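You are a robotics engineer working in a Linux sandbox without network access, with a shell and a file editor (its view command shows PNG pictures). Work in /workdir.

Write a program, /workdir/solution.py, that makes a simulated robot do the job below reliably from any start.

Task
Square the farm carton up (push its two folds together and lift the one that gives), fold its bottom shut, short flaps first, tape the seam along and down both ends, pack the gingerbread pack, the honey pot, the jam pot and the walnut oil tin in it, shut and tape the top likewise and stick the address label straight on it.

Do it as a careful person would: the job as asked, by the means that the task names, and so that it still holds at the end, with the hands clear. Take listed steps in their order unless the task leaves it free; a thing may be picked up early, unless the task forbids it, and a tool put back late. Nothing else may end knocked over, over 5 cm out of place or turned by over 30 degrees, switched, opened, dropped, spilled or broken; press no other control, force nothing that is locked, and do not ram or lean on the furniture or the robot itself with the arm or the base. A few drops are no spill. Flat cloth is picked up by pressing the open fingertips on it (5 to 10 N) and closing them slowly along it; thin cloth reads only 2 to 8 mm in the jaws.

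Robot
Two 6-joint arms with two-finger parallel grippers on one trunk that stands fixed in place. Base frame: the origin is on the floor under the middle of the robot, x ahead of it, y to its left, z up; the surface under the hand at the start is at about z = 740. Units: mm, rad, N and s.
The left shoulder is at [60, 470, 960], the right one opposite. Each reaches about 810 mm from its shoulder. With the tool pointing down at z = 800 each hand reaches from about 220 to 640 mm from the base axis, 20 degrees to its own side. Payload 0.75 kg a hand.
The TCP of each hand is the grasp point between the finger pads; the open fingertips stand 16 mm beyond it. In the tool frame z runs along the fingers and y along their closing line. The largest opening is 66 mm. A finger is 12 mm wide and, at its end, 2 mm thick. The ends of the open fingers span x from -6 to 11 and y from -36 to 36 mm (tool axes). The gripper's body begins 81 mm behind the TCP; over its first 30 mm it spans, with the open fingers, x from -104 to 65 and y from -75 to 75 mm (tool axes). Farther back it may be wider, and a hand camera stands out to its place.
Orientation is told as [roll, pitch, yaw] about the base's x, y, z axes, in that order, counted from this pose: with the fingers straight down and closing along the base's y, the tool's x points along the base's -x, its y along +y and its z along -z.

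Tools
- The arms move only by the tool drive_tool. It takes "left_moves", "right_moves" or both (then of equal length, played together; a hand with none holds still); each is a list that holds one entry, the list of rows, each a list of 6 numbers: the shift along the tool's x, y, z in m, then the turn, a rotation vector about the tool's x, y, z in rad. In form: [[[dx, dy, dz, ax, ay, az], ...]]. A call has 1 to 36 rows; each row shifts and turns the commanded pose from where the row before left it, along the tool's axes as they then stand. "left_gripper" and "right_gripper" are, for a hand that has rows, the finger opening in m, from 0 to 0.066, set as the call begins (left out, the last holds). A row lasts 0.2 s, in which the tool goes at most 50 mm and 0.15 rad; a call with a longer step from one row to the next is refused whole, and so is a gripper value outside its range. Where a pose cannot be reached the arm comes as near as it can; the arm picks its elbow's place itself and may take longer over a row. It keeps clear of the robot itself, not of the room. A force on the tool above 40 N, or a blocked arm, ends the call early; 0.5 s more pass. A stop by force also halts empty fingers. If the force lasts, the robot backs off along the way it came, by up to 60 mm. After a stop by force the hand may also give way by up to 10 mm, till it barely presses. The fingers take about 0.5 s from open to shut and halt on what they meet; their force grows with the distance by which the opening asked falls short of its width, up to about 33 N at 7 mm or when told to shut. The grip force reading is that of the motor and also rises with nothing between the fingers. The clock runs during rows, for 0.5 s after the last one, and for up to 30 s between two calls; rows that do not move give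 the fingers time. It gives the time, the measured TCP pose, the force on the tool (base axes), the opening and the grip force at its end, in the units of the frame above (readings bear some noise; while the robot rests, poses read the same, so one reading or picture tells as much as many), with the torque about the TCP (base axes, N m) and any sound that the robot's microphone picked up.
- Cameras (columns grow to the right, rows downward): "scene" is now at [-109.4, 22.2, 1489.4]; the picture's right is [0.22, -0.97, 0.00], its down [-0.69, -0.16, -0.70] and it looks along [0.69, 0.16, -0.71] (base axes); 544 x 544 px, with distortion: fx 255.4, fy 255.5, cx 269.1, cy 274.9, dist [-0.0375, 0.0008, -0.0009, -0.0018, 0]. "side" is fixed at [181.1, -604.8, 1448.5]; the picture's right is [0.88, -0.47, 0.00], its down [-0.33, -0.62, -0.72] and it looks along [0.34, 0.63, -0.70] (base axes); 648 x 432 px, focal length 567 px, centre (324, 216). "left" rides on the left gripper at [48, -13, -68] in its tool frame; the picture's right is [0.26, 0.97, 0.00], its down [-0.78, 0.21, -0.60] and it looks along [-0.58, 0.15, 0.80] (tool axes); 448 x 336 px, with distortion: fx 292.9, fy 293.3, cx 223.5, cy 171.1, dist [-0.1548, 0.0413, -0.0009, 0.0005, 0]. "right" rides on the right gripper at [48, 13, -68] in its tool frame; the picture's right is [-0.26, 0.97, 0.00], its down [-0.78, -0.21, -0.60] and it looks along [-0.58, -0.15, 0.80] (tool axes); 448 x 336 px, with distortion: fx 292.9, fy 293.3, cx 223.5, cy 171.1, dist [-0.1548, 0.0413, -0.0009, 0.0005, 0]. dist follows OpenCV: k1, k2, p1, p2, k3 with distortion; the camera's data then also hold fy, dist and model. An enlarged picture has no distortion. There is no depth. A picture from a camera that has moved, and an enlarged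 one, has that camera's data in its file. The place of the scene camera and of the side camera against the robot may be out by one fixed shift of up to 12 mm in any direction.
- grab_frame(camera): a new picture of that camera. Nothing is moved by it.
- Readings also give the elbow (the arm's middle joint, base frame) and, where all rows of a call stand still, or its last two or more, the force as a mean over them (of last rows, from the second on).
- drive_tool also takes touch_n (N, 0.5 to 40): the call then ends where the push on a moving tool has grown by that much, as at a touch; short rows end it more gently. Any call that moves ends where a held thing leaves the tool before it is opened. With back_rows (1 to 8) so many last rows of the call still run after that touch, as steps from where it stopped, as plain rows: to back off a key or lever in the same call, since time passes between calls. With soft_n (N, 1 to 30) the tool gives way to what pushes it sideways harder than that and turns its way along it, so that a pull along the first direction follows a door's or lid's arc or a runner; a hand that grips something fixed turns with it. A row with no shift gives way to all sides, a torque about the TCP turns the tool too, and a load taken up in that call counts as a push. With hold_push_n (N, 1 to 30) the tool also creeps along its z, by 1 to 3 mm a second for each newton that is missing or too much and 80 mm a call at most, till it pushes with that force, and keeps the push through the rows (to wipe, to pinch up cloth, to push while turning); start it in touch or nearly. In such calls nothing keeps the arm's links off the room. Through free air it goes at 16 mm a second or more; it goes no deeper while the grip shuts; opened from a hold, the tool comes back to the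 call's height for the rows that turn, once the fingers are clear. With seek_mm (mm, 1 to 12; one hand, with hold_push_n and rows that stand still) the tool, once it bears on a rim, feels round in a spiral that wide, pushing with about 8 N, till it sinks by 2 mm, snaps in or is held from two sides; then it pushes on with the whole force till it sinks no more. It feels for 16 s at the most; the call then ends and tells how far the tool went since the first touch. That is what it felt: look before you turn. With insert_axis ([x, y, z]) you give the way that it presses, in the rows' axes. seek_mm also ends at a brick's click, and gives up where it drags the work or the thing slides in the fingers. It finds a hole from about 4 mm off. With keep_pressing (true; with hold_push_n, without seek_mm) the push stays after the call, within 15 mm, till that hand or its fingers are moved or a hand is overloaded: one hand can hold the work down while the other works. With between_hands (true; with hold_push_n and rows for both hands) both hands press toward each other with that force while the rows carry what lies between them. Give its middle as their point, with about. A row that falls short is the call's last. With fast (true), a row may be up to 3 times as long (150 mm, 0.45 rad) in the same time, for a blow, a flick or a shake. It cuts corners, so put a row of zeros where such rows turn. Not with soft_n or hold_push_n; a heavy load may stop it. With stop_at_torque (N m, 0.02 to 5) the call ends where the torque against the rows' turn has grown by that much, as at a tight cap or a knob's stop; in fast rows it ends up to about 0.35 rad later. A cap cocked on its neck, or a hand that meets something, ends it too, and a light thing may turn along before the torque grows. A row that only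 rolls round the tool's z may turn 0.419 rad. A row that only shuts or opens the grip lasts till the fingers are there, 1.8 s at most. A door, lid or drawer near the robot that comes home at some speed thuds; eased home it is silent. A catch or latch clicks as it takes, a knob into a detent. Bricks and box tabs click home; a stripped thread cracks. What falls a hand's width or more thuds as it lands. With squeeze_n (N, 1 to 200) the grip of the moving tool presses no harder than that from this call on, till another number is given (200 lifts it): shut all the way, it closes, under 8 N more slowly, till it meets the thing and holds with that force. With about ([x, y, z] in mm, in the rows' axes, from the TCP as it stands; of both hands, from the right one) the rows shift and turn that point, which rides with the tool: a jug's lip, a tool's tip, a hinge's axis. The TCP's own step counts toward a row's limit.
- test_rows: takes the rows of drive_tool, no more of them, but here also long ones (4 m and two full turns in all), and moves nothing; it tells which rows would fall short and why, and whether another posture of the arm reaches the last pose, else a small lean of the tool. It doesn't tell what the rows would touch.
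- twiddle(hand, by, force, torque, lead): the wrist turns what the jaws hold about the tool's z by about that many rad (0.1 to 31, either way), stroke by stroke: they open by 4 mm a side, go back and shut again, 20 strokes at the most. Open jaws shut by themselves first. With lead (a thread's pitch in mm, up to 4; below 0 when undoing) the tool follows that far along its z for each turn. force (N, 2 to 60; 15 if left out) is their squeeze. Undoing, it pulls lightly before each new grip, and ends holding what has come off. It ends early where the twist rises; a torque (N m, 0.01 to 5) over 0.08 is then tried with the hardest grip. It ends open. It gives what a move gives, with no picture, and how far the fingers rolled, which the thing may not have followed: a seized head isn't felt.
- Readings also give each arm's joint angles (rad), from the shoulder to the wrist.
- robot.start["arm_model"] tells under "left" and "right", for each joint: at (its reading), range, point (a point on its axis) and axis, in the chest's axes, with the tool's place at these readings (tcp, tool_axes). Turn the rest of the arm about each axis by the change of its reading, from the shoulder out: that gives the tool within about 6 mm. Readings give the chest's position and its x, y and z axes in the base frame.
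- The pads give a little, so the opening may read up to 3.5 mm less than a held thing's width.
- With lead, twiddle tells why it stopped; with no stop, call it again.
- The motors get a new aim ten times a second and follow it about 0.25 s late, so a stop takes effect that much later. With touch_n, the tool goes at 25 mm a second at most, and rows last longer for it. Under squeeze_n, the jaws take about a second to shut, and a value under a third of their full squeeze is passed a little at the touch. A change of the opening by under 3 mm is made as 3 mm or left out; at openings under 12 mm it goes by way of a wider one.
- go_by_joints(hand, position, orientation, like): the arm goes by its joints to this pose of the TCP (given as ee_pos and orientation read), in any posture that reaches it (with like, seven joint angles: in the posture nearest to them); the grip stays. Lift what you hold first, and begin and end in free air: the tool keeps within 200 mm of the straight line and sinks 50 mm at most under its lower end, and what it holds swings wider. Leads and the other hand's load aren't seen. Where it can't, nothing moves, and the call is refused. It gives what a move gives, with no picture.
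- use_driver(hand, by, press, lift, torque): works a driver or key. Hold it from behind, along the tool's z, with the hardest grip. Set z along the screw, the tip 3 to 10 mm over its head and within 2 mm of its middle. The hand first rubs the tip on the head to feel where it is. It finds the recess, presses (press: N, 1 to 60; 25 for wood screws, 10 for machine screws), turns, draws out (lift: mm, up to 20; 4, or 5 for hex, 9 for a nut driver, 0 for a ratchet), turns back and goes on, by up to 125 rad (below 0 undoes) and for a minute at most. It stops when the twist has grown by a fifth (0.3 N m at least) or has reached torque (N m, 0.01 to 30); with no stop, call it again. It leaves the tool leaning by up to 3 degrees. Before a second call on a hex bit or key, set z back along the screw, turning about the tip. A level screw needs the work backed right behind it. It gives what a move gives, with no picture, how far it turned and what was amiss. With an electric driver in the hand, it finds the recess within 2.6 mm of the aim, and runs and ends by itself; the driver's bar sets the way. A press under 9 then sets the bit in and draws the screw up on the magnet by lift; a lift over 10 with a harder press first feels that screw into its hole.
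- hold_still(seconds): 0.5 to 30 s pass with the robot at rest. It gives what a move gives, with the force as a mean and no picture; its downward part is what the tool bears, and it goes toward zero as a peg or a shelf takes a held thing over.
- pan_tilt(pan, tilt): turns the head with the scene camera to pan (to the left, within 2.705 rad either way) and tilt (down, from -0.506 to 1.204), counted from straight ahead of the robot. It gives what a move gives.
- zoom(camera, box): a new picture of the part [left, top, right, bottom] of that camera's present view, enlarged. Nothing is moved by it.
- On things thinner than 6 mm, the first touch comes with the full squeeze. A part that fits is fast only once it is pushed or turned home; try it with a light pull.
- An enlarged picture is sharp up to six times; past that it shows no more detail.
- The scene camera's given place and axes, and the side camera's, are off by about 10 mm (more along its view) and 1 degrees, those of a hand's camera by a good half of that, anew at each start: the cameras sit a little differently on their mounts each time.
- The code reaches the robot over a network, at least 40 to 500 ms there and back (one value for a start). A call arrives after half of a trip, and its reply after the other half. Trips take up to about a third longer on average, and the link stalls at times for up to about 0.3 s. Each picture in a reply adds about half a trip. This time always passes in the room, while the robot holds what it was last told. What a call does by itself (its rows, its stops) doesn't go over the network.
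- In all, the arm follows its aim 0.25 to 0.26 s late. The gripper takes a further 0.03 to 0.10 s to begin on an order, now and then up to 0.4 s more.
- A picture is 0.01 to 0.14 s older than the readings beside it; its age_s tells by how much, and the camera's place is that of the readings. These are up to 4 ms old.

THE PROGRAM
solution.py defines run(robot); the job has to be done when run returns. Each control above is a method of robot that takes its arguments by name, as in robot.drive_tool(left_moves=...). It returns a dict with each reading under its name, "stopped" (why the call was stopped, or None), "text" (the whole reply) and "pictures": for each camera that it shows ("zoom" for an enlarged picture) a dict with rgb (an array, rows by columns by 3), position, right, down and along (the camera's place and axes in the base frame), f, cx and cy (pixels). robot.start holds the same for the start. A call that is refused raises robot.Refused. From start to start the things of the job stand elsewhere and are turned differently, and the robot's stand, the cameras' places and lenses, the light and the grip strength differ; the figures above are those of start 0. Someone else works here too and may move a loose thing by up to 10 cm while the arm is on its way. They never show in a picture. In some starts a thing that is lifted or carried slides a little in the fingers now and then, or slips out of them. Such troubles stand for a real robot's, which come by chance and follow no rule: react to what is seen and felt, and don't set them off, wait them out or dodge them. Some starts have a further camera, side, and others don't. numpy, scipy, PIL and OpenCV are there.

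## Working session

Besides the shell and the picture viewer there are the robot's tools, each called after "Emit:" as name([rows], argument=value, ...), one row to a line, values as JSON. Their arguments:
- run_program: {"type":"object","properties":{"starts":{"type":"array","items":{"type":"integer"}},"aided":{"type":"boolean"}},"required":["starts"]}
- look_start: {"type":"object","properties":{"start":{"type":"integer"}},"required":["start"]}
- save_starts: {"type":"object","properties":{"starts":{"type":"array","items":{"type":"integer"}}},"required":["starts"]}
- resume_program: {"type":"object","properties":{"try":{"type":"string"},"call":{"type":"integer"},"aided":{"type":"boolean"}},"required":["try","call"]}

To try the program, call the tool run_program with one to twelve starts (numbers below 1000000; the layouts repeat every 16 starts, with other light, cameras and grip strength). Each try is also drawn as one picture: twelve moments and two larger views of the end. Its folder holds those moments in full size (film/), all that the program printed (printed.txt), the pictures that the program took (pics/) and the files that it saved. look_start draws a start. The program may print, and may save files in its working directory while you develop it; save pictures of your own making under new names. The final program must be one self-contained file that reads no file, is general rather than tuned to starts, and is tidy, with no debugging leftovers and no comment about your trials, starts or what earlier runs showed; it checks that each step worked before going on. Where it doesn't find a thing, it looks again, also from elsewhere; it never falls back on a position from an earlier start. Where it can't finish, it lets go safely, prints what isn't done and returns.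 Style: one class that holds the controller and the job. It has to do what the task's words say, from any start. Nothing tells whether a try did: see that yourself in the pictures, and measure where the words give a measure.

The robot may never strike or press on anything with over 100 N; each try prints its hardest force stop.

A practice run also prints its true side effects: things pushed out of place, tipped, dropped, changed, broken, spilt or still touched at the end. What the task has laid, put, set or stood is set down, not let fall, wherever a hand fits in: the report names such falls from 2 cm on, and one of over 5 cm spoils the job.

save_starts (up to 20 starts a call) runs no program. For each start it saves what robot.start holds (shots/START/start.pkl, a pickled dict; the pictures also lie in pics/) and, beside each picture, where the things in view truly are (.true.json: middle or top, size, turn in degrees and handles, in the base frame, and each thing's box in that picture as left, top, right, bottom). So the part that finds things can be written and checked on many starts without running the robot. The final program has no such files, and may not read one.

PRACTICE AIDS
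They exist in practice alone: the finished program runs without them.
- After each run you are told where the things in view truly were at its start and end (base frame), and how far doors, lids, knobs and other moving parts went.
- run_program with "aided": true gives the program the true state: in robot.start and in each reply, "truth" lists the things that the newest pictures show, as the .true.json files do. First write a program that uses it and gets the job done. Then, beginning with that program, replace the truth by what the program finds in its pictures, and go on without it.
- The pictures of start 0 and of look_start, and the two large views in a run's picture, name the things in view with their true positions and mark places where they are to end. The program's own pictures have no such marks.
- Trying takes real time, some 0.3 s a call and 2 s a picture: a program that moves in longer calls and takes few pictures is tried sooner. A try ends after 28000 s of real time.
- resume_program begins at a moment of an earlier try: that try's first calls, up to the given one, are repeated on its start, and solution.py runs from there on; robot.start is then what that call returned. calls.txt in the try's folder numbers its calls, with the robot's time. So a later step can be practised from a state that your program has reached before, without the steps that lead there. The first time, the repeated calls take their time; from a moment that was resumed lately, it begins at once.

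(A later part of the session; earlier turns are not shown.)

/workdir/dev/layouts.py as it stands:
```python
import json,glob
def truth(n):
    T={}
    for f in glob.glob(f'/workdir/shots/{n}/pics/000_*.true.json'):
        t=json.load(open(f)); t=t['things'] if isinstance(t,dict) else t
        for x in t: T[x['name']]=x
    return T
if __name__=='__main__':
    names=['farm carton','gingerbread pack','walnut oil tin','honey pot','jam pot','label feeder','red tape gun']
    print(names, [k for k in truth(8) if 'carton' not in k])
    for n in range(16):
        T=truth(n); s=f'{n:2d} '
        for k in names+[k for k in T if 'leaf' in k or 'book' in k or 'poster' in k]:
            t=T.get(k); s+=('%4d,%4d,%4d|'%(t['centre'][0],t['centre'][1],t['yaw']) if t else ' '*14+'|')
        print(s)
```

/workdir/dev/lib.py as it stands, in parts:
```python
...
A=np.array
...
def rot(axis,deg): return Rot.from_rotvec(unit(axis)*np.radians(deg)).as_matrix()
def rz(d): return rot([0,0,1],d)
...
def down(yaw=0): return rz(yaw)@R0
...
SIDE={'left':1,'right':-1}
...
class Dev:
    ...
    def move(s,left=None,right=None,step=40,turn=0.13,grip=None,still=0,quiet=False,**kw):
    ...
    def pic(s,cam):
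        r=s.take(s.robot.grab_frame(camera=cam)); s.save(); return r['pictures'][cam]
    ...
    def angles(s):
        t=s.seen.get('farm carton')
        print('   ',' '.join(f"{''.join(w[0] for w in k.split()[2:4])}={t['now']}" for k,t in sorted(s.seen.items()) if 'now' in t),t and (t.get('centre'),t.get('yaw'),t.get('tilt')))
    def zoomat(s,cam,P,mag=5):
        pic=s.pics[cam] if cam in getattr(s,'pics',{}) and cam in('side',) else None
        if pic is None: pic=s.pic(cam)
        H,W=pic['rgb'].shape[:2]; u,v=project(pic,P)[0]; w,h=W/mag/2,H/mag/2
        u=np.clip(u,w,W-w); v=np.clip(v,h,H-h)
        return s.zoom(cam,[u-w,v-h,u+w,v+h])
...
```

```bash
cd /workdir; cat dev/lib.py; cat dev/mk; ls runs | tail -30
```

```text
import numpy as np, cv2, json, pickle, os, re
from scipy.spatial.transform import Rotation as Rot
np.set_printoptions(precision=3,suppress=True,linewidth=200)
R0=np.diag([-1.,1.,-1.])
A=np.array
def unit(v):
    v=np.asarray(v,float); return v/np.linalg.norm(v)
def rot(axis,deg): return Rot.from_rotvec(unit(axis)*np.radians(deg)).as_matrix()
def rz(d): return rot([0,0,1],d)
def from_rpy(o): return Rot.from_euler('xyz',o).as_matrix()@R0
def to_rpy(R): return Rot.from_matrix(R@R0).as_euler('xyz')
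def frame(z,y=None,x=None):
    z=unit(z)
    if y is not None:
        y=np.asarray(y,float); y=unit(y-z*(y@z)); x=np.cross(y,z)
    else:
        x=np.asarray(x,float); x=unit(x-z*(x@z)); y=np.cross(z,x)
    return np.column_stack([x,y,z])
def down(yaw=0): return rz(yaw)@R0
def rv(R): return Rot.from_matrix(R).as_rotvec()
SIDE={'left':1,'right':-1}
UP,FORE,HAND,BEND=305.9,300.,199.8,0.196
LO=A([-3.054,-1.815,0.035,-3.054,-1.8326,-3.054]); HI=A([3.054,1.2217,3.1067,3.054,2.199,3.054])
def _r(ax,a):
    c,s=np.cos(a),np.sin(a)
    return A([[c,0,s],[0,1,0],[-s,0,c]]) if ax=='y' else A([[c,-s,0],[s,c,0],[0,0,1]])
def fk(h,q):
    m=-SIDE[h]; S=A([60,470*SIDE[h],960.])
    R=_r('z',m*q[0]); E=S+R@_r('y',q[1]+BEND)@A([0,0,UP])
    R=R@_r('y',q[1]+q[2]); W=E+R[:,2]*FORE
    R=R@_r('z',m*q[3])@_r('y',q[4])@_r('z',m*q[5])
    return W+R[:,2]*HAND,R,E,W
def ik(h,p,R):
    """all in-range solutions, elbow up"""
    m=-SIDE[h]; d=np.asarray(p,float)-R[:,2]*HAND-A([60,470*SIDE[h],960.])
    L=np.linalg.norm(d); c=(L*L-UP*UP-FORE*FORE)/(2*UP*FORE)
    if abs(c)>1: return []
    b=np.arccos(c); a=np.arctan2(np.hypot(d[0],d[1]),d[2])-np.arctan2(FORE*np.sin(b),UP+FORE*np.cos(b))
    w=np.arctan2(d[1],d[0]); q2=a-BEND; q3=b+BEND
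    M=(_r('z',w)@_r('y',q2+q3)).T@R; out=[]
    for s in (1,-1):
        q5=s*np.arccos(np.clip(M[2,2],-1,1)); q4=np.arctan2(s*M[1,2],s*M[0,2]); q6=np.arctan2(s*M[2,1],-s*M[2,0])
        q=A([m*w,q2,q3,m*q4,q5,m*q6])
        if np.all(q>=LO) and np.all(q<=HI): out.append(q)
    return out
def project(pic,P):
    P=np.atleast_2d(np.asarray(P,float)); d=P-A(pic['position'])
    c=np.stack([d@A(pic['right']),d@A(pic['down']),d@A(pic['along'])],1)
    K=A([[pic['f'],0,pic['cx']],[0,pic.get('fy',pic['f']),pic['cy']],[0,0,1.]])
    return cv2.projectPoints(c,np.zeros(3),np.zeros(3),K,A(pic.get('dist',np.zeros(5)),float))[0][:,0]
def rays(pic,uv):
    K=A([[pic['f'],0,pic['cx']],[0,pic.get('fy',pic['f']),pic['cy']],[0,0,1.]])
    n=cv2.undistortPoints(np.asarray(uv,float).reshape(-1,1,2),K,A(pic.get('dist',np.zeros(5)),float))[:,0]
    return n[:,:1]*A(pic['right'])+n[:,1:]*A(pic['down'])+A(pic['along'])
def onz(pic,uv,z):
    r=rays(pic,uv); p=A(pic['position']); return p+r*((z-p[2])/r[:,2:3])
def I(v): return '('+','.join(str(int(round(x))) for x in v)+')'
tip=lambda p,R:(A(p,float)-R[:,2]*16,R)
class Dev:
    def __init__(s,robot,src=None,call=0):
        s.robot=robot; s.r={k:v for k,v in robot.start.items() if k!='pictures'}; s.truth={}; s.seen={}; s.n=0; s.log=[]
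        if src:
            s.log=[l for l in pickle.load(open(f'/workdir/runs/{src}/log.pkl','rb')) if l[0]<=call]
            s.n=call; assert s.log[-1][0]==call; s.r=dict(s.log[-1][1]); s.cmd=dict(s.log[-1][2])
        else: s.cmd={h:s.pose(h) for h in SIDE}
        s.take(robot.start,count=False)
    def take(s,r,count=True):
        if count: s.n+=1
        s.r={k:v for k,v in s.r.items() if 'reach' not in k}; s.r.update({k:v for k,v in r.items() if k!='pictures'})
        t=r.get('truth')
        if t:
            t=t['things'] if isinstance(t,dict) and 'things' in t else t
            if isinstance(t,dict): t=[x for v in t.values() for x in (v['things'] if isinstance(v,dict) else v)]
            s.seen={x['name']:x for x in t}; s.truth.update(s.seen)
        return r
    def pose(s,h): return A(s.r[h+'_ee_pos'],float),from_rpy(s.r[h+'_orientation'])
    def q(s,h): return np.delete(A(s.r[h+'_joint angles']),2)
    def force(s,h): return A(s.r[h+'_wrist_force'])
    def rows(s,h,path,n):
        p,R=s.cmd[h]; out=[]
        for (p1,R1),k in zip(path,n):
            w=rv(R.T@R1); pa,Ra=p,R
            for i in range(1,k+1):
                pn=pa+(p1-pa)*i/k; Rn=Ra@Rot.from_rotvec(w*i/k).as_matrix()
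                out.append([*(R.T@(pn-p)/1000),*rv(R.T@Rn)]); p,R=pn,Rn
        return [[float(x) for x in r] for r in out]
    def move(s,left=None,right=None,step=40,turn=0.13,grip=None,still=0,quiet=False,**kw):
        paths={}
        for h,x in (('left',left),('right',right)):
            if x is None: continue
            if not isinstance(x,list): x=[x]
            P=[];R=s.cmd[h][1]
            for w in x:
                if isinstance(w,tuple): p,R=w
                else: p=w
                P.append((A(p,float),R))
            paths[h]=P
        m=max(len(P) for P in paths.values())
        for P in paths.values(): P+= [P[-1]]*(m-len(P))
        n=[1]*m
        for h,P in paths.items():
            p,R=s.cmd[h]
            for i,(p1,R1) in enumerate(P):
                n[i]=max(n[i],int(np.ceil(np.linalg.norm(p1-p)/step-1e-6)),int(np.ceil(np.linalg.norm(rv(R.T@R1))/turn-1e-6))); p,R=p1,R1
        rows={h:s.rows(h,P,n)+[[0.]*6]*still for h,P in paths.items()}
        N=sum(n)+still
        for a in range(0,N,36):
            args={h+'_moves':[r[a:a+36]] for h,r in rows.items()}
            for h,g in (grip or {}).items(): args[h+'_gripper']=g/1000
            r=s.take(s.robot.drive_tool(**args,**kw))
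            extra=[l for l in r['text'].split('\n') if not l.startswith(('time','left','right','chest','head','stops so far'))]
            if extra and not r['stopped']: print('   TEXT',extra)
            short=[(k,v) for k,v in r.items() if 'out of reach' in k]
            if short: s.save(); raise RuntimeError(str(short))
            if r['stopped']: break
        for h,P in paths.items():
            if r['stopped'] and 'now the measured' in r['stopped']: s.cmd[h]=s.pose(h)
            elif r['stopped']:
                m=re.search(r'row (\d+)',r['stopped']); k=a+(int(m[1]) if m else len(rows[h][a:a+36])); p,R=s.cmd[h]; tr=[(p,R)]
                for w in rows[h][:k]:
                    p=p+R@A(w[:3])*1000; R=R@Rot.from_rotvec(w[3:]).as_matrix(); tr.append((p,R))
                e=tr[-1][0]-tr[-2][0]
                if np.linalg.norm(e)>1e-6: e=unit(e); p=p+e*((s.pose(h)[0]-p)@e)
                s.cmd[h]=(p,R)
            else: s.cmd[h]=P[-1]
            if not quiet: s.show(h)
        s.save()
        if r['stopped']: print('   STOPPED',r['stopped'][:150])
        return r
    def show(s,h,goal=None):
        p,R=s.pose(h); g=goal or s.cmd[h]
        print(f"#{s.n} t{s.r['time']:.0f} {h[0]} p{I(p)} e{I(p-g[0])} er{I(np.degrees(rv(R@g[1].T)))} F{I(s.force(h))} w{s.r[h+'_width']}"+(f" q{np.round(s.q(h),1).tolist()}" if getattr(s,'verbose',0) else ''))
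    def joints(s,h,p,R,like=None):
        kw={} if like is None else {'like':[float(x) for x in np.insert(like,2,0)]}
        r=s.take(s.robot.go_by_joints(hand=h,position=[float(x) for x in p],orientation=[float(x) for x in to_rpy(R)],**kw))
        s.cmd[h]=(A(p,float),R); s.show(h); s.save()
        if r['stopped']: print('   STOPPED',r['stopped']); s.cmd[h]=s.pose(h)
    def grip(s,h,w,**kw): return s.move(**{h:s.cmd[h]},grip={h:w},**kw)
    def pic(s,cam):
        r=s.take(s.robot.grab_frame(camera=cam)); s.save(); return r['pictures'][cam]
    def zoom(s,cam,box):
        r=s.take(s.robot.zoom(camera=cam,box=[int(b) for b in box])); s.save(); return r['pictures']['zoom']
    def save(s):
        s.log.append((s.n,{k:v for k,v in s.r.items() if k not in('text',)},dict(s.cmd)))
        pickle.dump(s.log,open('log.pkl','wb'))
    def head(s,pan,tilt):
        s.take(s.robot.pan_tilt(pan=pan,tilt=tilt)); s.save()
    def gun(s):
        t=s.seen.get('red tape gun'); print('    gun',t and (t['centre'],t['yaw'],t['tilt'],t['foot_top_z'],t.get('handles')),[(k,v) for k,v in s.seen.items() if 'tape' in k and 'gun' not in k])
    def angles(s):
        t=s.seen.get('farm carton')
        print('   ',' '.join(f"{''.join(w[0] for w in k.split()[2:4])}={t['now']}" for k,t in sorted(s.seen.items()) if 'now' in t),t and (t.get('centre'),t.get('yaw'),t.get('tilt')))
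    def zoomat(s,cam,P,mag=5):
        pic=s.pics[cam] if cam in getattr(s,'pics',{}) and cam in('side',) else None
        if pic is None: pic=s.pic(cam)
        H,W=pic['rgb'].shape[:2]; u,v=project(pic,P)[0]; w,h=W/mag/2,H/mag/2
        u=np.clip(u,w,W-w); v=np.clip(v,h,H-h)
        return s.zoom(cam,[u-w,v-h,u+w,v+h])
    def settle(s,h,p,R=None,n=1):
        for i in range(n):
            pm,Rm=s.pose(h); pc,Rc=s.cmd[h]
            s.move(**{h:(pc+p-pm,Rc if R is None else R@Rm.T@Rc)},still=1)
def lookat(h,target,along,dist,xhint):
    c=A([48,13*-SIDE[h],-68.]); al=unit([-0.58,0.15*SIDE[h],0.8])
    F=frame(along,x=xhint); T=frame(al,x=[1,0,0]); R=F@T.T
    return A(target)-unit(along)*dist-R@c,R
def gunframe(al,yaw=0):
    a=np.radians(al); u=A([np.cos(a),0,-np.sin(a)]); v=A([np.sin(a),0,np.cos(a)])
    return rz(yaw)@np.column_stack([u,v,np.cross(u,v)])
def guntool(roller,G,gam=39,gu=-55):
    g=np.radians(gam); u,v,w=G.T
    R=frame(np.sin(g)*u-np.cos(g)*w,y=v)
    return A(roller)+G@A([gu-141,33,0]),R
def palm(h,beta,phi,C=np.eye(3)):
    """tool pressing on a side wall, beta down from the y axis, swung phi about it"""
    s=SIDE[h]; b=np.radians(beta)
    return C@rot([0,1,0],-phi)@frame([0,-s*np.cos(b),-np.sin(b)],x=[0,0,-1])
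#!/bin/bash
cat > /workdir/tmp/exp.py; cat /workdir/dev/lib.py /workdir/tmp/exp.py > /workdir/solution.py; python3 /workdir/dev/dry.py $1
002_start8
003_start8
004_start8
005_start8
006_start8
007_start8
008_start12
009_start9
010_start12
011_start7
012_start7
013_start7
014_start12
015_start12
016_start12
017_start12
018_start12
019_start12
020_start12
021_start12
022_start12
023_start12
024_start12
025_start12
026_start12
```

```bash
cd /workdir; cat tmp/exp.py; cat tmp/last.sh; cat tmp/mo.py; python3 dev/layouts.py; ls dev tmp
```

```text
def run(robot):
    d=Dev(robot,'022_start12',42)
    d.pic('scene'); d.angles()
    p,R=d.cmd['right']; q,Q=d.cmd['left']
    d.move(left=q+[0,2,-38],right=p+[0,22,0],step=5,still=1); d.pic('scene'); d.angles()
    for k in (8,16,30,60):
        d.move(right=p+[0,22-k*.5,k],step=5,still=1); d.pic('scene'); d.angles()
    d.move(left=q+[0,40,0],step=8,still=1); d.pic('scene'); d.angles()
    d.take(robot.hold_still(seconds=30)); d.pic('scene'); d.angles()
#!/bin/bash
# usage: last.sh cols pattern [tail n]
cd /workdir; D=$(ls -d runs/* | sort | tail -1); python3 tmp/mo.py tmp/m.png $1 $(ls $D/pics/*.png | grep -v /000_ | grep -E "$2" | tail -${3:-12}); echo $D
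import sys
from PIL import Image, ImageDraw
out=sys.argv[1]; n=int(sys.argv[2]); fs=sys.argv[3:]
ims=[Image.open(f).convert('RGB') for f in fs]
W=max(i.size[0] for i in ims); H=max(i.size[1] for i in ims)
M=Image.new('RGB',(W*n,H*((len(ims)+n-1)//n)))
for i,im in enumerate(ims):
    M.paste(im,((i%n)*W,(i//n)*H)); ImageDraw.Draw(M).text(((i%n)*W+3,(i//n)*H+3),fs[i].split('/')[-1],fill=(0,255,255))
if M.size[0]>1700: M=M.resize((1700,int(M.size[1]*1700/M.size[0])),Image.LANCZOS)
M.save(out)
['farm carton', 'gingerbread pack', 'walnut oil tin', 'honey pot', 'jam pot', 'label feeder', 'red tape gun'] ['gingerbread pack', 'honey pot', 'jam pot', 'walnut oil tin', 'address label', 'label feeder']
 0               | 371, 338, 119| 270, 254, -99| 317,-242, 121| 633,-263,  -9| 576, 261,-104|              |
 1  450, -90, -90| 327, 157, 119| 377, 294, -36| 379,-433,-105| 498,-404,  65| 581, 150, -90|              |
 2  449,  17, -93| 274,  55,  98| 444, 340,   4| 322,-289,-107| 443,-315,-101|              |              |
 3               | 309, 289,  -1| 292, 142, -47| 238,-318, 131| 433,-260,-171| 512, 227, -63|              |
 4  353,  99,-107| 310, 414, 126| 342, 295,  13| 361,-263,  77| 251,-282, -79| 570, 195, -72|              |
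 5  435, -48, -94| 317, 349, 128| 268, 179,  74| 341,-358,  92| 490,-348,-120| 502, 265, -82|              |
 6  339,  80, -99| 251, 327, -13| 313, 449,-149| 218,-236,  55| 384,-225, -70| 415, 315, -75|              |
 7  355,   1, -98| 386, 346,-158| 630,  96,  21| 367,-349,  76| 553,-354,-130| 503, 184, -92|              |
 8  450, -40, -90| 372, 336, 129| 431, 117, 152| 328,-372,-177| 514,-386, -32| 581, 200, -90|              |
 9  438,  39,-104| 307, 352,-106| 287, 227,  71| 291,-316,-117| 568,-313, -39| 479, 265, -76|              |
10  274, -55, -68| 279, 168, 160| 340, 261,  65| 214,-417,   2| 308,-415, -97| 572,  72, -81|              | 679,-241,-104|
11  311,  41, -99| 387, 260, 153| 571, 112, 166| 315,-330, -44| 462,-335,-163|              |              | 651,-180, -87|
12  400, -40, -90| 360, 322, -69| 252, 181, 102| 310,-380, -90| 384,-382, -62| 531, 200, -90|              |
13               | 252, 254,  -9| 340, 421, -41| 326,-258, -73| 480,-259, -63|              |              |
14  473, -89, -88| 352, 246, -10| 383,  86,  -2| 360,-451, -60| 452,-417, -36| 663, 134, -64|              |
15  333,  18, -95| 268, 350, -80| 287, 206,-134| 379,-346,-155| 284,-328,  17| 508, 212, -90|              |
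dev:
dry.py
layouts.py
lib.py
mk
vis.py

tmp:
000_left.png
000_right.png
000_side.png
003_right.png
004_left.png
007_right.png
008_left.png
011_right.png
013_left.png
e.py
e2.py
exp.py
hand.py
last.sh
log.pkl
m.png
mo.py
mont.py
plat.py
scene.png
side.png
```

View /workdir/start0/pics/000_scene.png

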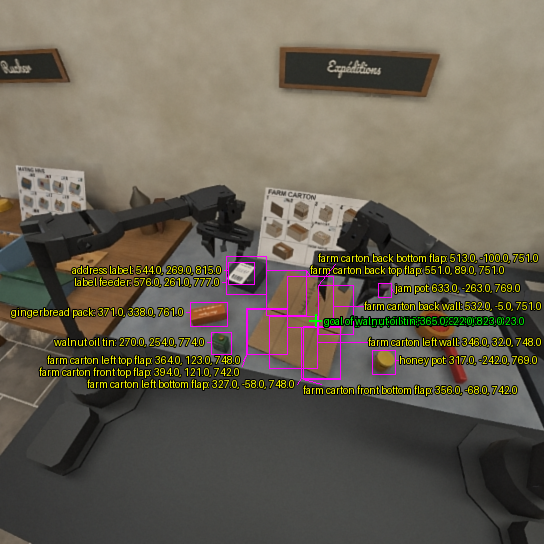

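```bash
cd /workdir; ls runs/026_start12 runs/026_start12/pics runs/026_start12/film; cat runs/026_start12/calls.txt | tail -25; cat dev/dry.py; cat shots/12/pics/000_scene.true.json | head -150
```

```text
runs/026_start12:
calls.txt
film
film.png
log.pkl
pics
printed.txt
solution.py

runs/026_start12/film:
00_50s.png
01_58s.png
02_62s.png
03_65s.png
04_66s.png
05_68s.png
06_70s.png
07_72s.png
08_75s.png
09_106s.png
10_106s.png
11_106s.png

runs/026_start12/pics:
059_scene.json
059_scene.png
061_scene.json
061_scene.png
063_scene.json
063_scene.png
065_scene.json
065_scene.png
067_scene.json
067_scene.png
069_scene.json
069_scene.png
071_scene.json
071_scene.png
074_scene.json
074_scene.png
33 46.0 s grab_frame
34 49.4 s drive_tool
35 49.5 s grab_frame
36 53.5 s drive_tool
37 53.7 s grab_frame
38 54.0 s grab_frame
39 54.2 s zoom
40 58.2 s drive_tool
41 58.4 s grab_frame
42 61.8 s drive_tool
43 61.9 s grab_frame
44 64.5 s drive_tool
45 64.7 s grab_frame
46 66.0 s drive_tool
47 66.2 s grab_frame
48 67.5 s drive_tool
49 67.7 s grab_frame
50 69.6 s drive_tool
51 69.8 s grab_frame
52 72.2 s drive_tool
53 72.3 s grab_frame
54 74.8 s drive_tool
55 75.0 s grab_frame
56 105.8 s hold_still
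57 106.0 s grab_frame
import sys, runpy, io, contextlib
sys.path.insert(0,'/workdir/dev')
from lib import *
class Fake:
    class Refused(Exception): pass
    def __init__(s,start):
        s.start=start; s.base={k:v for k,v in start.items() if k not in('pictures','truth')}
        s.q={h:np.delete(start[h+'_joint angles'],2) for h in SIDE}; s.c={h:fk(h,s.q[h])[:2] for h in SIDE}; s.n=0
    def rep(s):
        r=dict(s.base); r['stopped']=None; r['text']=''; s.n+=1
        for h in SIDE:
            r[h+'_ee_pos']=list(s.c[h][0]); r[h+'_orientation']=list(to_rpy(s.c[h][1])); r[h+'_joint angles']=list(np.insert(s.q[h],2,0))
        return r
    def drive_tool(s,**k):
        for h in SIDE:
            bad=0;big=0
            for i,w in enumerate(k.get(h+'_moves',[[]])[0]):
                p,R=s.c[h]; p=p+R@A(w[:3])*1000; R=R@Rot.from_rotvec(w[3:]).as_matrix(); s.c[h]=(p,R)
                S=ik(h,p,R); q=min(S,key=lambda q:np.abs(q-s.q[h]).max()) if S else None
                if q is None or np.abs(q-s.q[h]).max()>1.5:
                    if not bad: print('DRY call',s.n+1,h,'row',i+1,'unreachable',I(p),'last q',s.q[h].round(2),'alts',S,file=sys.stderr)
                    bad=1
                if q is not None: big=max(big,np.abs(q-s.q[h]).max()); s.q[h]=q
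            if big>0.5: print('DRY call',s.n+1,h,'joint jump',round(big,2),s.q[h].round(2),file=sys.stderr)
        return s.rep()
    def go_by_joints(s,hand,position,orientation,like=None):
        R=from_rpy(orientation); S=ik(hand,position,R); l=s.q[hand] if like is None else np.delete(like,2)
        if not S: print('DRY joints unreachable',position,file=sys.stderr)
        else: s.q[hand]=min(S,key=lambda q:np.abs(q-l).sum())
        s.c[hand]=(A(position),R); return s.rep()
    def grab_frame(s,camera):
        r=s.rep(); r['pictures']={camera:P0[camera]}; return r
    def zoom(s,camera,box):
        r=s.rep(); r['pictures']={'zoom':P0[camera]}; return r
    def pan_tilt(s,**k): return s.rep()
    def hold_still(s,**k): return s.rep()
import json,glob
st=pickle.load(open('/workdir/shots/%s/start.pkl'%(sys.argv[1] if len(sys.argv)>1 else 8),'rb')); P0=st['pictures']
st['truth']=[x for f in glob.glob('/workdir/shots/%s/pics/*.true.json'%(sys.argv[1] if len(sys.argv)>1 else 8)) for x in (lambda t:t['things'] if isinstance(t,dict) else t)(json.load(open(f)))]
src=open('/workdir/solution.py').read(); m=re.search(r"Dev\(robot,'(\w+)',(\d+)\)",src)
f=Fake(st)
if m:
    l=[l for l in pickle.load(open(f'/workdir/runs/{m[1]}/log.pkl','rb')) if l[0]==int(m[2])][-1]
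    st.update({k:v for k,v in l[1].items() if k!='truth'}); f=Fake(st); f.c=dict(l[2]); f.n=int(m[2])
os.chdir('/workdir/tmp')
with contextlib.redirect_stdout(io.StringIO()):
    runpy.run_path('/workdir/solution.py')['run'](f)
print('dry ok',{h:f.q[h].round(2) for h in SIDE})
{"time_s": 0.0, "things": [{"name": "farm carton", "centre": [400.0, -40.0, 742.0], "size": [220.0, 111.0, 4.0], "yaw": -90.0, "tilt": 0, "foot_top_z": [740.0, 743.0]}, {"name": "gingerbread pack", "centre": [360.0, 322.0, 761.0], "size": [120.0, 48.0, 42.0], "yaw": -69.0, "tilt": 0, "foot_top_z": [740.0, 782.0], "box": [152, 253, 191, 280]}, {"name": "farm carton inside", "top": [350.0, -40.0, 823.0], "size": [208.0, 148.0], "yaw": -90.0}, {"name": "honey pot", "centre": [310.0, -380.0, 769.0], "size": [52.0, 52.0, 58.0], "yaw": -90.0, "tilt": 0, "foot_top_z": [740.0, 798.0], "box": [362, 262, 382, 282]}, {"name": "jam pot", "centre": [384.0, -382.0, 769.0], "size": [52.0, 52.0, 58.0], "yaw": -62.0, "tilt": 0, "foot_top_z": [740.0, 798.0], "box": [358, 245, 377, 265]}, {"name": "walnut oil tin", "centre": [252.0, 181.0, 774.0], "size": [48.0, 30.0, 69.0], "yaw": 102.0, "tilt": 0, "foot_top_z": [740.0, 809.0], "box": [199, 281, 217, 299]}, {"name": "address label", "centre": [498.0, 200.0, 815.0], "size": [64.0, 100.0, 0.0], "yaw": -90.0, "tilt": 0, "foot_top_z": [814.0, 816.0], "box": [197, 216, 218, 236]}, {"name": "label feeder", "centre": [531.0, 200.0, 777.0], "size": [120.0, 118.0, 75.0], "yaw": -90.0, "tilt": 0, "foot_top_z": [740.0, 815.0], "box": [190, 208, 228, 242]}, {"name": "farm carton left wall", "centre": [400.0, -10.0, 748.0], "moves": "turns", "axis": [-1.0, 0.0, 0.0], "pivot": [400.0, -90.0, 749.0], "now": 2.0, "shut_open": [90.0, 0.0], "box": [243, 245, 288, 270]}, {"name": "farm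 carton left bottom flap", "centre": [308.0, -10.0, 748.0], "handles": [[275.0, -36.0, 749.0]], "moves": "turns", "axis": [0.0, -1.0, 0.03], "pivot": [348.0, -10.0, 748.0], "now": 0.0, "shut_open": [90.0, 0.0], "box": [244, 267, 289, 290]}, {"name": "farm carton left top flap", "centre": [492.0, -10.0, 748.0], "handles": [[525.0, -10.0, 748.0]], "moves": "turns", "axis": [0.0, 1.0, -0.03], "pivot": [452.0, -10.0, 748.0], "now": 0.0, "shut_open": [90.0, 0.0], "box": [245, 229, 285, 247]}, {"name": "farm carton front bottom flap", "centre": [304.0, -40.0, 742.0], "handles": [[271.0, -4.0, 742.0]], "moves": "turns", "axis": [0.0, 1.0, 0.0], "pivot": [344.0, -40.0, 742.0], "now": 0.0, "shut_open": [90.0, 0.0], "box": [244, 270, 306, 291]}, {"name": "farm carton front top flap", "centre": [496.0, -40.0, 742.0], "handles": [[529.0, -40.0, 742.0]], "moves": "turns", "axis": [0.0, -1.0, 0.0], "pivot": [456.0, -40.0, 742.0], "now": 0.0, "shut_open": [90.0, 0.0]}, {"name": "farm carton back bottom flap", "centre": [304.0, -200.0, 751.0], "handles": [[271.0, -236.0, 751.0]], "moves": "turns", "axis": [0.0, -1.0, 0.0], "pivot": [344.0, -200.0, 751.0], "now": 0.0, "shut_open": [90.0, 0.0], "box": [289, 267, 352, 289]}, {"name": "farm carton back wall", "centre": [400.0, -200.0, 751.0], "moves": "turns", "axis": [-1.0, 0.0, 0.0], "pivot": [400.0, -310.0, 749.0], "now": 178.0, "shut_open": [90.0, 0.0], "box": [286, 243, 349, 269]}, {"name": "farm carton back top flap", "centre": [496.0, -200.0, 751.0], "handles": [[529.0, -200.0, 751.0]], "moves": "turns", "axis": [0.0, 1.0, 0.0], "pivot": [456.0, -200.0, 751.0], "now": 0.0, "shut_open": [90.0, 0.0], "box": [285, 227, 342, 244]}]}
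```

View /workdir/runs/026_start12/film/11_106s.png

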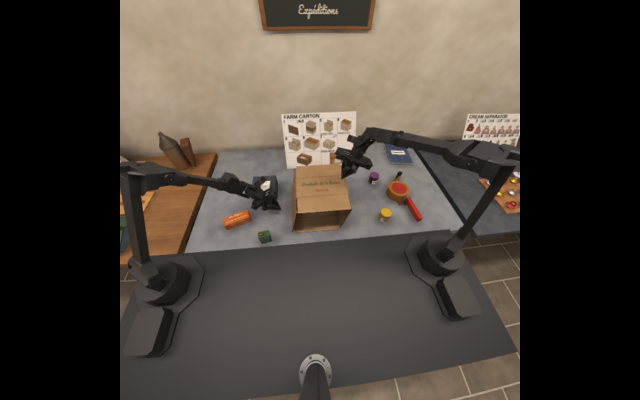

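```bash
cd /workdir; for r in 015 016 019 022 025; do echo "== $r"; sed -n '/^def run/,$p' runs/${r}_start12/solution.py; done; echo; cat runs/025_start12/printed.txt
```

```text
== 015
def run(robot):
    d=Dev(robot,'014_start12',10)
    d.pic('scene')
    for lL,lR,hR in ((35,30,7),(35,30,5),(35,30,9),(15,15,3)):
        t=d.seen['farm carton']; C=rz(t['yaw']+90); o=A([*t['centre'][:2],740.]); W=lambda x,y,z:o+C@A([x-5,y,z])
        RL=C@rot([1,0,0],-lL)@down(0); RR=C@rot([1,0,0],lR)@down(0)
        print('== lean',lL,lR,hR)
        d.move(left=tip(W(0,120,120),RL),right=tip(W(0,-285,120),RR),grip={'left':0,'right':0},quiet=True)
        d.move(left=tip(W(0,120,20),RL),right=tip(W(0,-285,20),RR),step=25,quiet=True)
        d.move(left=tip(W(0,120,-8),RL),right=tip(W(0,-285,-6),RR),step=10,still=1)
        z0=d.pose('right')[0][2]; z=-6+hR+6
        for i in range(5):
            d.move(right=tip(W(0,-280,z),RR),step=5,still=1,quiet=True); e=d.pose('right')[0][2]-z0-hR
            print('   h',round(e+hR,1))
            if e>-0.8: break
            z-=e
        d.move(right=tip(W(0,-262,z),RR),step=4,still=2)
        d.move(right=tip(W(0,-236,z),RR),step=3,still=3); d.show('left')
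        d.zoomat('scene',W(0,-80,30),3); d.angles()
        for y,dz in ((-233,15),(-230,35)):
            r=d.move(right=tip(W(0,y,z+dz),RR),step=4,still=4)
            d.pic('scene'); d.angles()
        if d.seen['farm carton left wall']['now']>4: break
        d.move(right=tip(W(0,-245,-4),RR),step=8,quiet=True)
        d.move(right=tip(W(0,-285,0),RR),step=10,quiet=True)
        d.move(left=tip(W(0,130,10),RL),step=10,quiet=True)
        d.move(left=tip(W(0,130,120),RL),right=tip(W(0,-288,120),RR),quiet=True)
        d.pic('scene')
== 016
def run(robot):
    d=Dev(robot,'015_start12',25)
    d.pic('scene')
    t=d.seen['farm carton']; C=rz(t['yaw']+90); o=A([*t['centre'][:2],740.]); W=lambda x,y,z:o+C@A([x-12,y,z])
    def arc(th,inn,lean):
        a=np.radians(th); r=160-inn
        return tip(W(0,-110-r*np.cos(a),3+r*np.sin(a)),C@rot([1,0,0],lean)@down(0))
    d.move(right=[arc(22,15,30),arc(32,10,25),arc(45,6,20)],step=8,still=1); d.pic('scene'); d.angles()
    d.move(right=[arc(55,6,15),arc(65,6,10),arc(75,6,5)],step=8,still=1); d.pic('scene'); d.angles()
    RL=C@rot([1,0,0],-48)@down(0)
    d.move(left=tip(W(12,110,-4),RL),step=8,turn=0.08)
    d.move(right=[arc(85,6,0),arc(92,6,0)],step=8,still=1); d.pic('scene'); d.angles(); d.pic('side')
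    d.move(right=[arc(90,-40,0)],step=15,still=1); d.pic('scene'); d.angles()
    d.take(robot.hold_still(seconds=5)); d.pic('scene'); d.angles()
== 019
def run(robot):
    d=Dev(robot,'016_start12',28)
    d.pic('scene')
    t=d.seen['farm carton']; C=rz(t['yaw']+90); o=A([*t['centre'][:2],740.]); W=lambda x,y,z:o+C@A([x-12,y,z])
    def arc(th,inn,lean):
        a=np.radians(th); r=160-inn
        return tip(W(0,-110-r*np.cos(a),3+r*np.sin(a)),C@rot([1,0,0],lean)@down(0))
    d.move(right=[arc(55,4,25),arc(65,2,25),arc(75,0,25),arc(84,0,25)],step=8,still=1); d.pic('scene'); d.angles()
    for th in (78,70,60,50,40):
        d.move(right=[arc(th,-6,25)],step=6,still=1); d.pic('scene'); d.angles()
    d.move(right=[arc(50,0,25),arc(60,0,25),arc(72,0,25),arc(84,0,25)],step=8,still=1); d.pic('scene'); d.angles()
    d.take(robot.hold_still(seconds=20)); d.pic('scene'); d.angles()
    for th in (78,70,60,50,40,30):
        d.move(right=[arc(th,-6,25)],step=6,still=1); d.pic('scene'); d.angles()
== 022
def run(robot):
    d=Dev(robot,'019_start12',30)
    d.pic('scene')
    t=d.seen['farm carton']; C=rz(t['yaw']+90); o=A([*t['centre'][:2],740.]); W=lambda x,y,z:o+C@A([x-12,y,z])
    def arcA(ps,inn=0):
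        a=np.radians(ps); r=224-inn
        return tip(W(0,-110+r*np.cos(a),3+r*np.sin(a)+6),C@rot([1,0,0],-min(60,35+ps*0.8))@down(0))
    for a,b in ((0,10),(10,25),(25,46)):
        d.move(left=[arcA(p,3) for p in np.linspace(a,b,4)[1:]],step=6,still=1); d.pic('scene'); d.angles()
    d.zoomat('scene',W(0,-50,100),3)
    for a,b in ((46,25),(25,10),(10,0)):
        d.move(left=[arcA(p,3) for p in np.linspace(a,b,4)[1:]],step=6,still=1); d.pic('scene'); d.angles()
    p,R=d.cmd['right']; d.move(right=p+[0,-60,0],step=8); d.pic('scene'); d.angles()
== 025
def run(robot):
    d=Dev(robot,'023_start12',55)
    d.pic('scene')
    t=d.seen['farm carton']; th=np.radians(d.seen['farm carton left wall']['now']); hh=3+160*np.sin(th)+2
    C0=rz(t['yaw']+90); P0=A([*t['centre'][:2],740.])+C0@A([135,-160*np.cos(th),0])
    def hold(P,C,tau,b,back=0,bt=None):
        H=P+C@rot([0,1,0],tau)@A([-191,0,hh]); F=C@rot([0,1,0],tau+b); G=C@rot([0,1,0],tau+(b if bt is None else bt))
        R=G@frame([np.cos(.6),np.sin(.6),0],y=[0,0,-1])
        return H-F[:,0]*68-R[:,2]*back,R
    d.grip('right',66,quiet=True)
    d.joints('right',*hold(P0,C0,0,0,60,25),like=A([1.3,0,2.1,-.3,.4,0]))
    d.move(right=hold(P0,C0,0,0,0,25),step=15,still=1)
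    d.move(right=hold(P0,C0,0,12,0,25),grip={'right':0},step=4,still=3); d.pic('scene'); d.angles()
    way=[hold(A([x,P0[1]+(-60-P0[1])*min(1,tau/45),740.]),C0,tau,25) for tau,x in ((5,530),(20,480),(35,380),(45,310))]
    d.move(right=way,step=15,turn=0.08,still=1); d.pic('scene'); d.angles()
    P=A([310,-60,737.])
    d.move(right=[hold(P,C0,tau,b) for tau,b in ((55,25),(65,20),(75,10),(85,3),(90,0))],step=12,turn=0.08,still=1); d.pic('scene'); d.angles()
    d.grip('right',40,still=2); d.move(right=hold(P,C0,90,0,90)); d.pic('scene'); d.angles(); d.pic('side'); d.zoomat('scene',[380,-60,900],3)

#58 t89 r p(238,-87,914) e(2,-1,-1) er(0,0,-1) F(0,2,4) w65.7
#59 t91 r p(280,-57,889) e(-1,-4,-4) er(-1,0,0) F(-3,-6,4) w65.7
#60 t93 r p(281,-54,903) e(-2,0,-5) er(-2,-1,1) F(-2,0,1) w10.4
    bb=3.9 bw=95.8 fb=1.4 lb=0.0 lt=0.0 lw=84.2 rb=0.4 rw=84.2 ([436.0, 33.0, 742.0], -101.0, 0)
#62 t97 r p(261,-58,1031) e(1,0,-17) er(-2,0,0) F(0,0,-4) w6.3
    bb=-38.3 bw=114.6 fb=1.3 ft=5.4 lb=0.0 lt=-0.2 lw=65.4 rb=0.4 rw=65.4 ([349.0, 60.0, 785.0], -104.0, 18)
#64 t102 r p(459,-63,995) e(-4,2,-1) er(0,0,1) F(-11,-6,1) w2.5
    bb=-89.1 bt=0.0 bw=88.2 fb=1.3 lb=0.1 lw=91.8 rb=0.4 rw=91.8 ([515.0, 21.0, 743.0], -94.0, 2)
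#66 t104 r p(461,-65,990) e(-2,1,-6) er(-1,0,0) F(-6,-4,-1) w39.5
#67 t105 r p(464,-113,1041) e(3,3,-29) er(-2,2,0) F(1,0,-4) w39.5
    bb=-43.1 bt=0.0 bw=88.8 fb=1.1 lb=0.1 lw=91.2 rb=0.4 rw=91.2 ([551.0, 21.0, 742.0], -86.0, 0)
```

```bash
cd /workdir; dev/mk 12 <<'E'
def run(robot):
    d=Dev(robot,'026_start12',57)
    d.pic('scene'); d.angles()
    t=d.seen['farm carton']; th0=d.seen['farm carton left wall']['now']
    C=rz(t['yaw']+90); o=A([*t['centre'][:2],743.])
    def pinch(M,Q,th,back=0,e=40):
        T=Q@rot([1,0,0],90-th); R=T@rot([0,1,0],e-90)@down(0)
        return {h:(M+Q@A([0,110*s,0])-R[:,2]*back,R) for h,s in SIDE.items()}
    a=np.radians(th0); M=o+C@A([-113,-90*np.cos(a),90*np.sin(a)])
    d.move(left=d.cmd['left'][0]+[0,20,220],right=d.cmd['right'][0]+[0,0,60],grip={'left':66,'right':66})
    P=pinch(M,C,th0,70)
    d.move(**{h:(p+[0,0,130],R) for h,(p,R) in P.items()})
    d.move(**P,step=25,still=1)
    d.move(**pinch(M,C,th0),step=15,still=1); d.zoomat('scene',M,3); d.angles(); d.pic('left'); d.pic('right')
    d.move(**pinch(M,C,th0),grip={'left':0,'right':0},still=4); d.pic('scene'); d.angles()
    M1=A([320,0,1040.])
    def at(k,tau): return pinch(M+(M1-M)*k,rot([0,1,0],tau),90)
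    for seg in (((.1,5),(.25,12),(.5,30)),((.75,50),(.9,65)),((1,80),(1,90))):
        W=[at(*x) for x in seg]
        d.move(**{h:[w[h] for w in W] for h in SIDE},step=20,turn=0.08,still=1); d.pic('scene'); d.angles()
    d.pic('side')
    d.move(**pinch(A([320,0,985.]),rot([0,1,0],90),90),step=10,still=1); d.pic('scene'); d.angles(); d.pic('side')
E
```

```text
dry ok {'left': array([0.75, 0.66, 0.99, 0.5 , 1.99, 0.84]), 'right': array([0.75, 0.66, 0.99, 0.5 , 1.99, 0.84])}DRY call 60 left row 15 unreachable (268,-20,907) last q [ 1.41  1.14  0.46 -0.89  2.03  0.65] alts []
DRY call 60 right row 16 unreachable (260,-267,903) last q [ 0.67  0.03  3.    2.96  1.21 -1.66] alts [array([ 0.756,  0.231,  3.037, -0.055, -1.505,  1.473])]
DRY call 60 right joint jump 3.93 [ 1.03  0.73  3.04 -2.8   2.1  -1.42]
DRY call 61 left row 1 unreachable (233,-65,856) last q [ 1.41  1.14  0.46 -0.89  2.03  0.65] alts []
DRY call 61 right row 1 unreachable (233,-285,856) last q [ 1.03  0.73  3.04 -2.8   2.1  -1.42] alts []
DRY call 62 left row 1 unreachable (244,-56,747) last q [ 1.41  1.14  0.46 -0.89  2.03  0.65] alts []
DRY call 62 right row 1 unreachable (244,-276,747) last q [ 1.03  0.73  3.04 -2.8   2.1  -1.42] alts []
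DRY call 67 left row 1 unreachable (287,-20,746) last q [ 1.41  1.14  0.46 -0.89  2.03  0.65] alts []
DRY call 67 right row 1 unreachable (287,-240,746) last q [ 1.03  0.73  3.04 -2.8   2.1  -1.42] alts []
DRY call 69 left row 1 unreachable (287,-19,748) last q [ 1.41  1.14  0.46 -0.89  2.03  0.65] alts []
DRY call 69 left joint jump 0.73 [ 1.18  0.46  1.53 -0.37  1.04  1.35]
DRY call 69 right row 1 unreachable (287,-239,748) last q [ 1.03  0.73  3.04 -2.8   2.1  -1.42] alts []
DRY call 69 right joint jump 3.28 [ 1.04  0.12  2.05  2.73 -0.83 -1.85]
DRY call 71 right row 4 unreachable (310,-149,952) last q [ 0.96  0.16  1.8   3.01 -1.11 -2.13] alts [array([ 0.937,  0.183,  1.703, -0.06 ,  1.215,  0.956])]
DRY call 71 right joint jump 3.09 [0.84 0.37 1.25 0.2  1.7  0.85]
```

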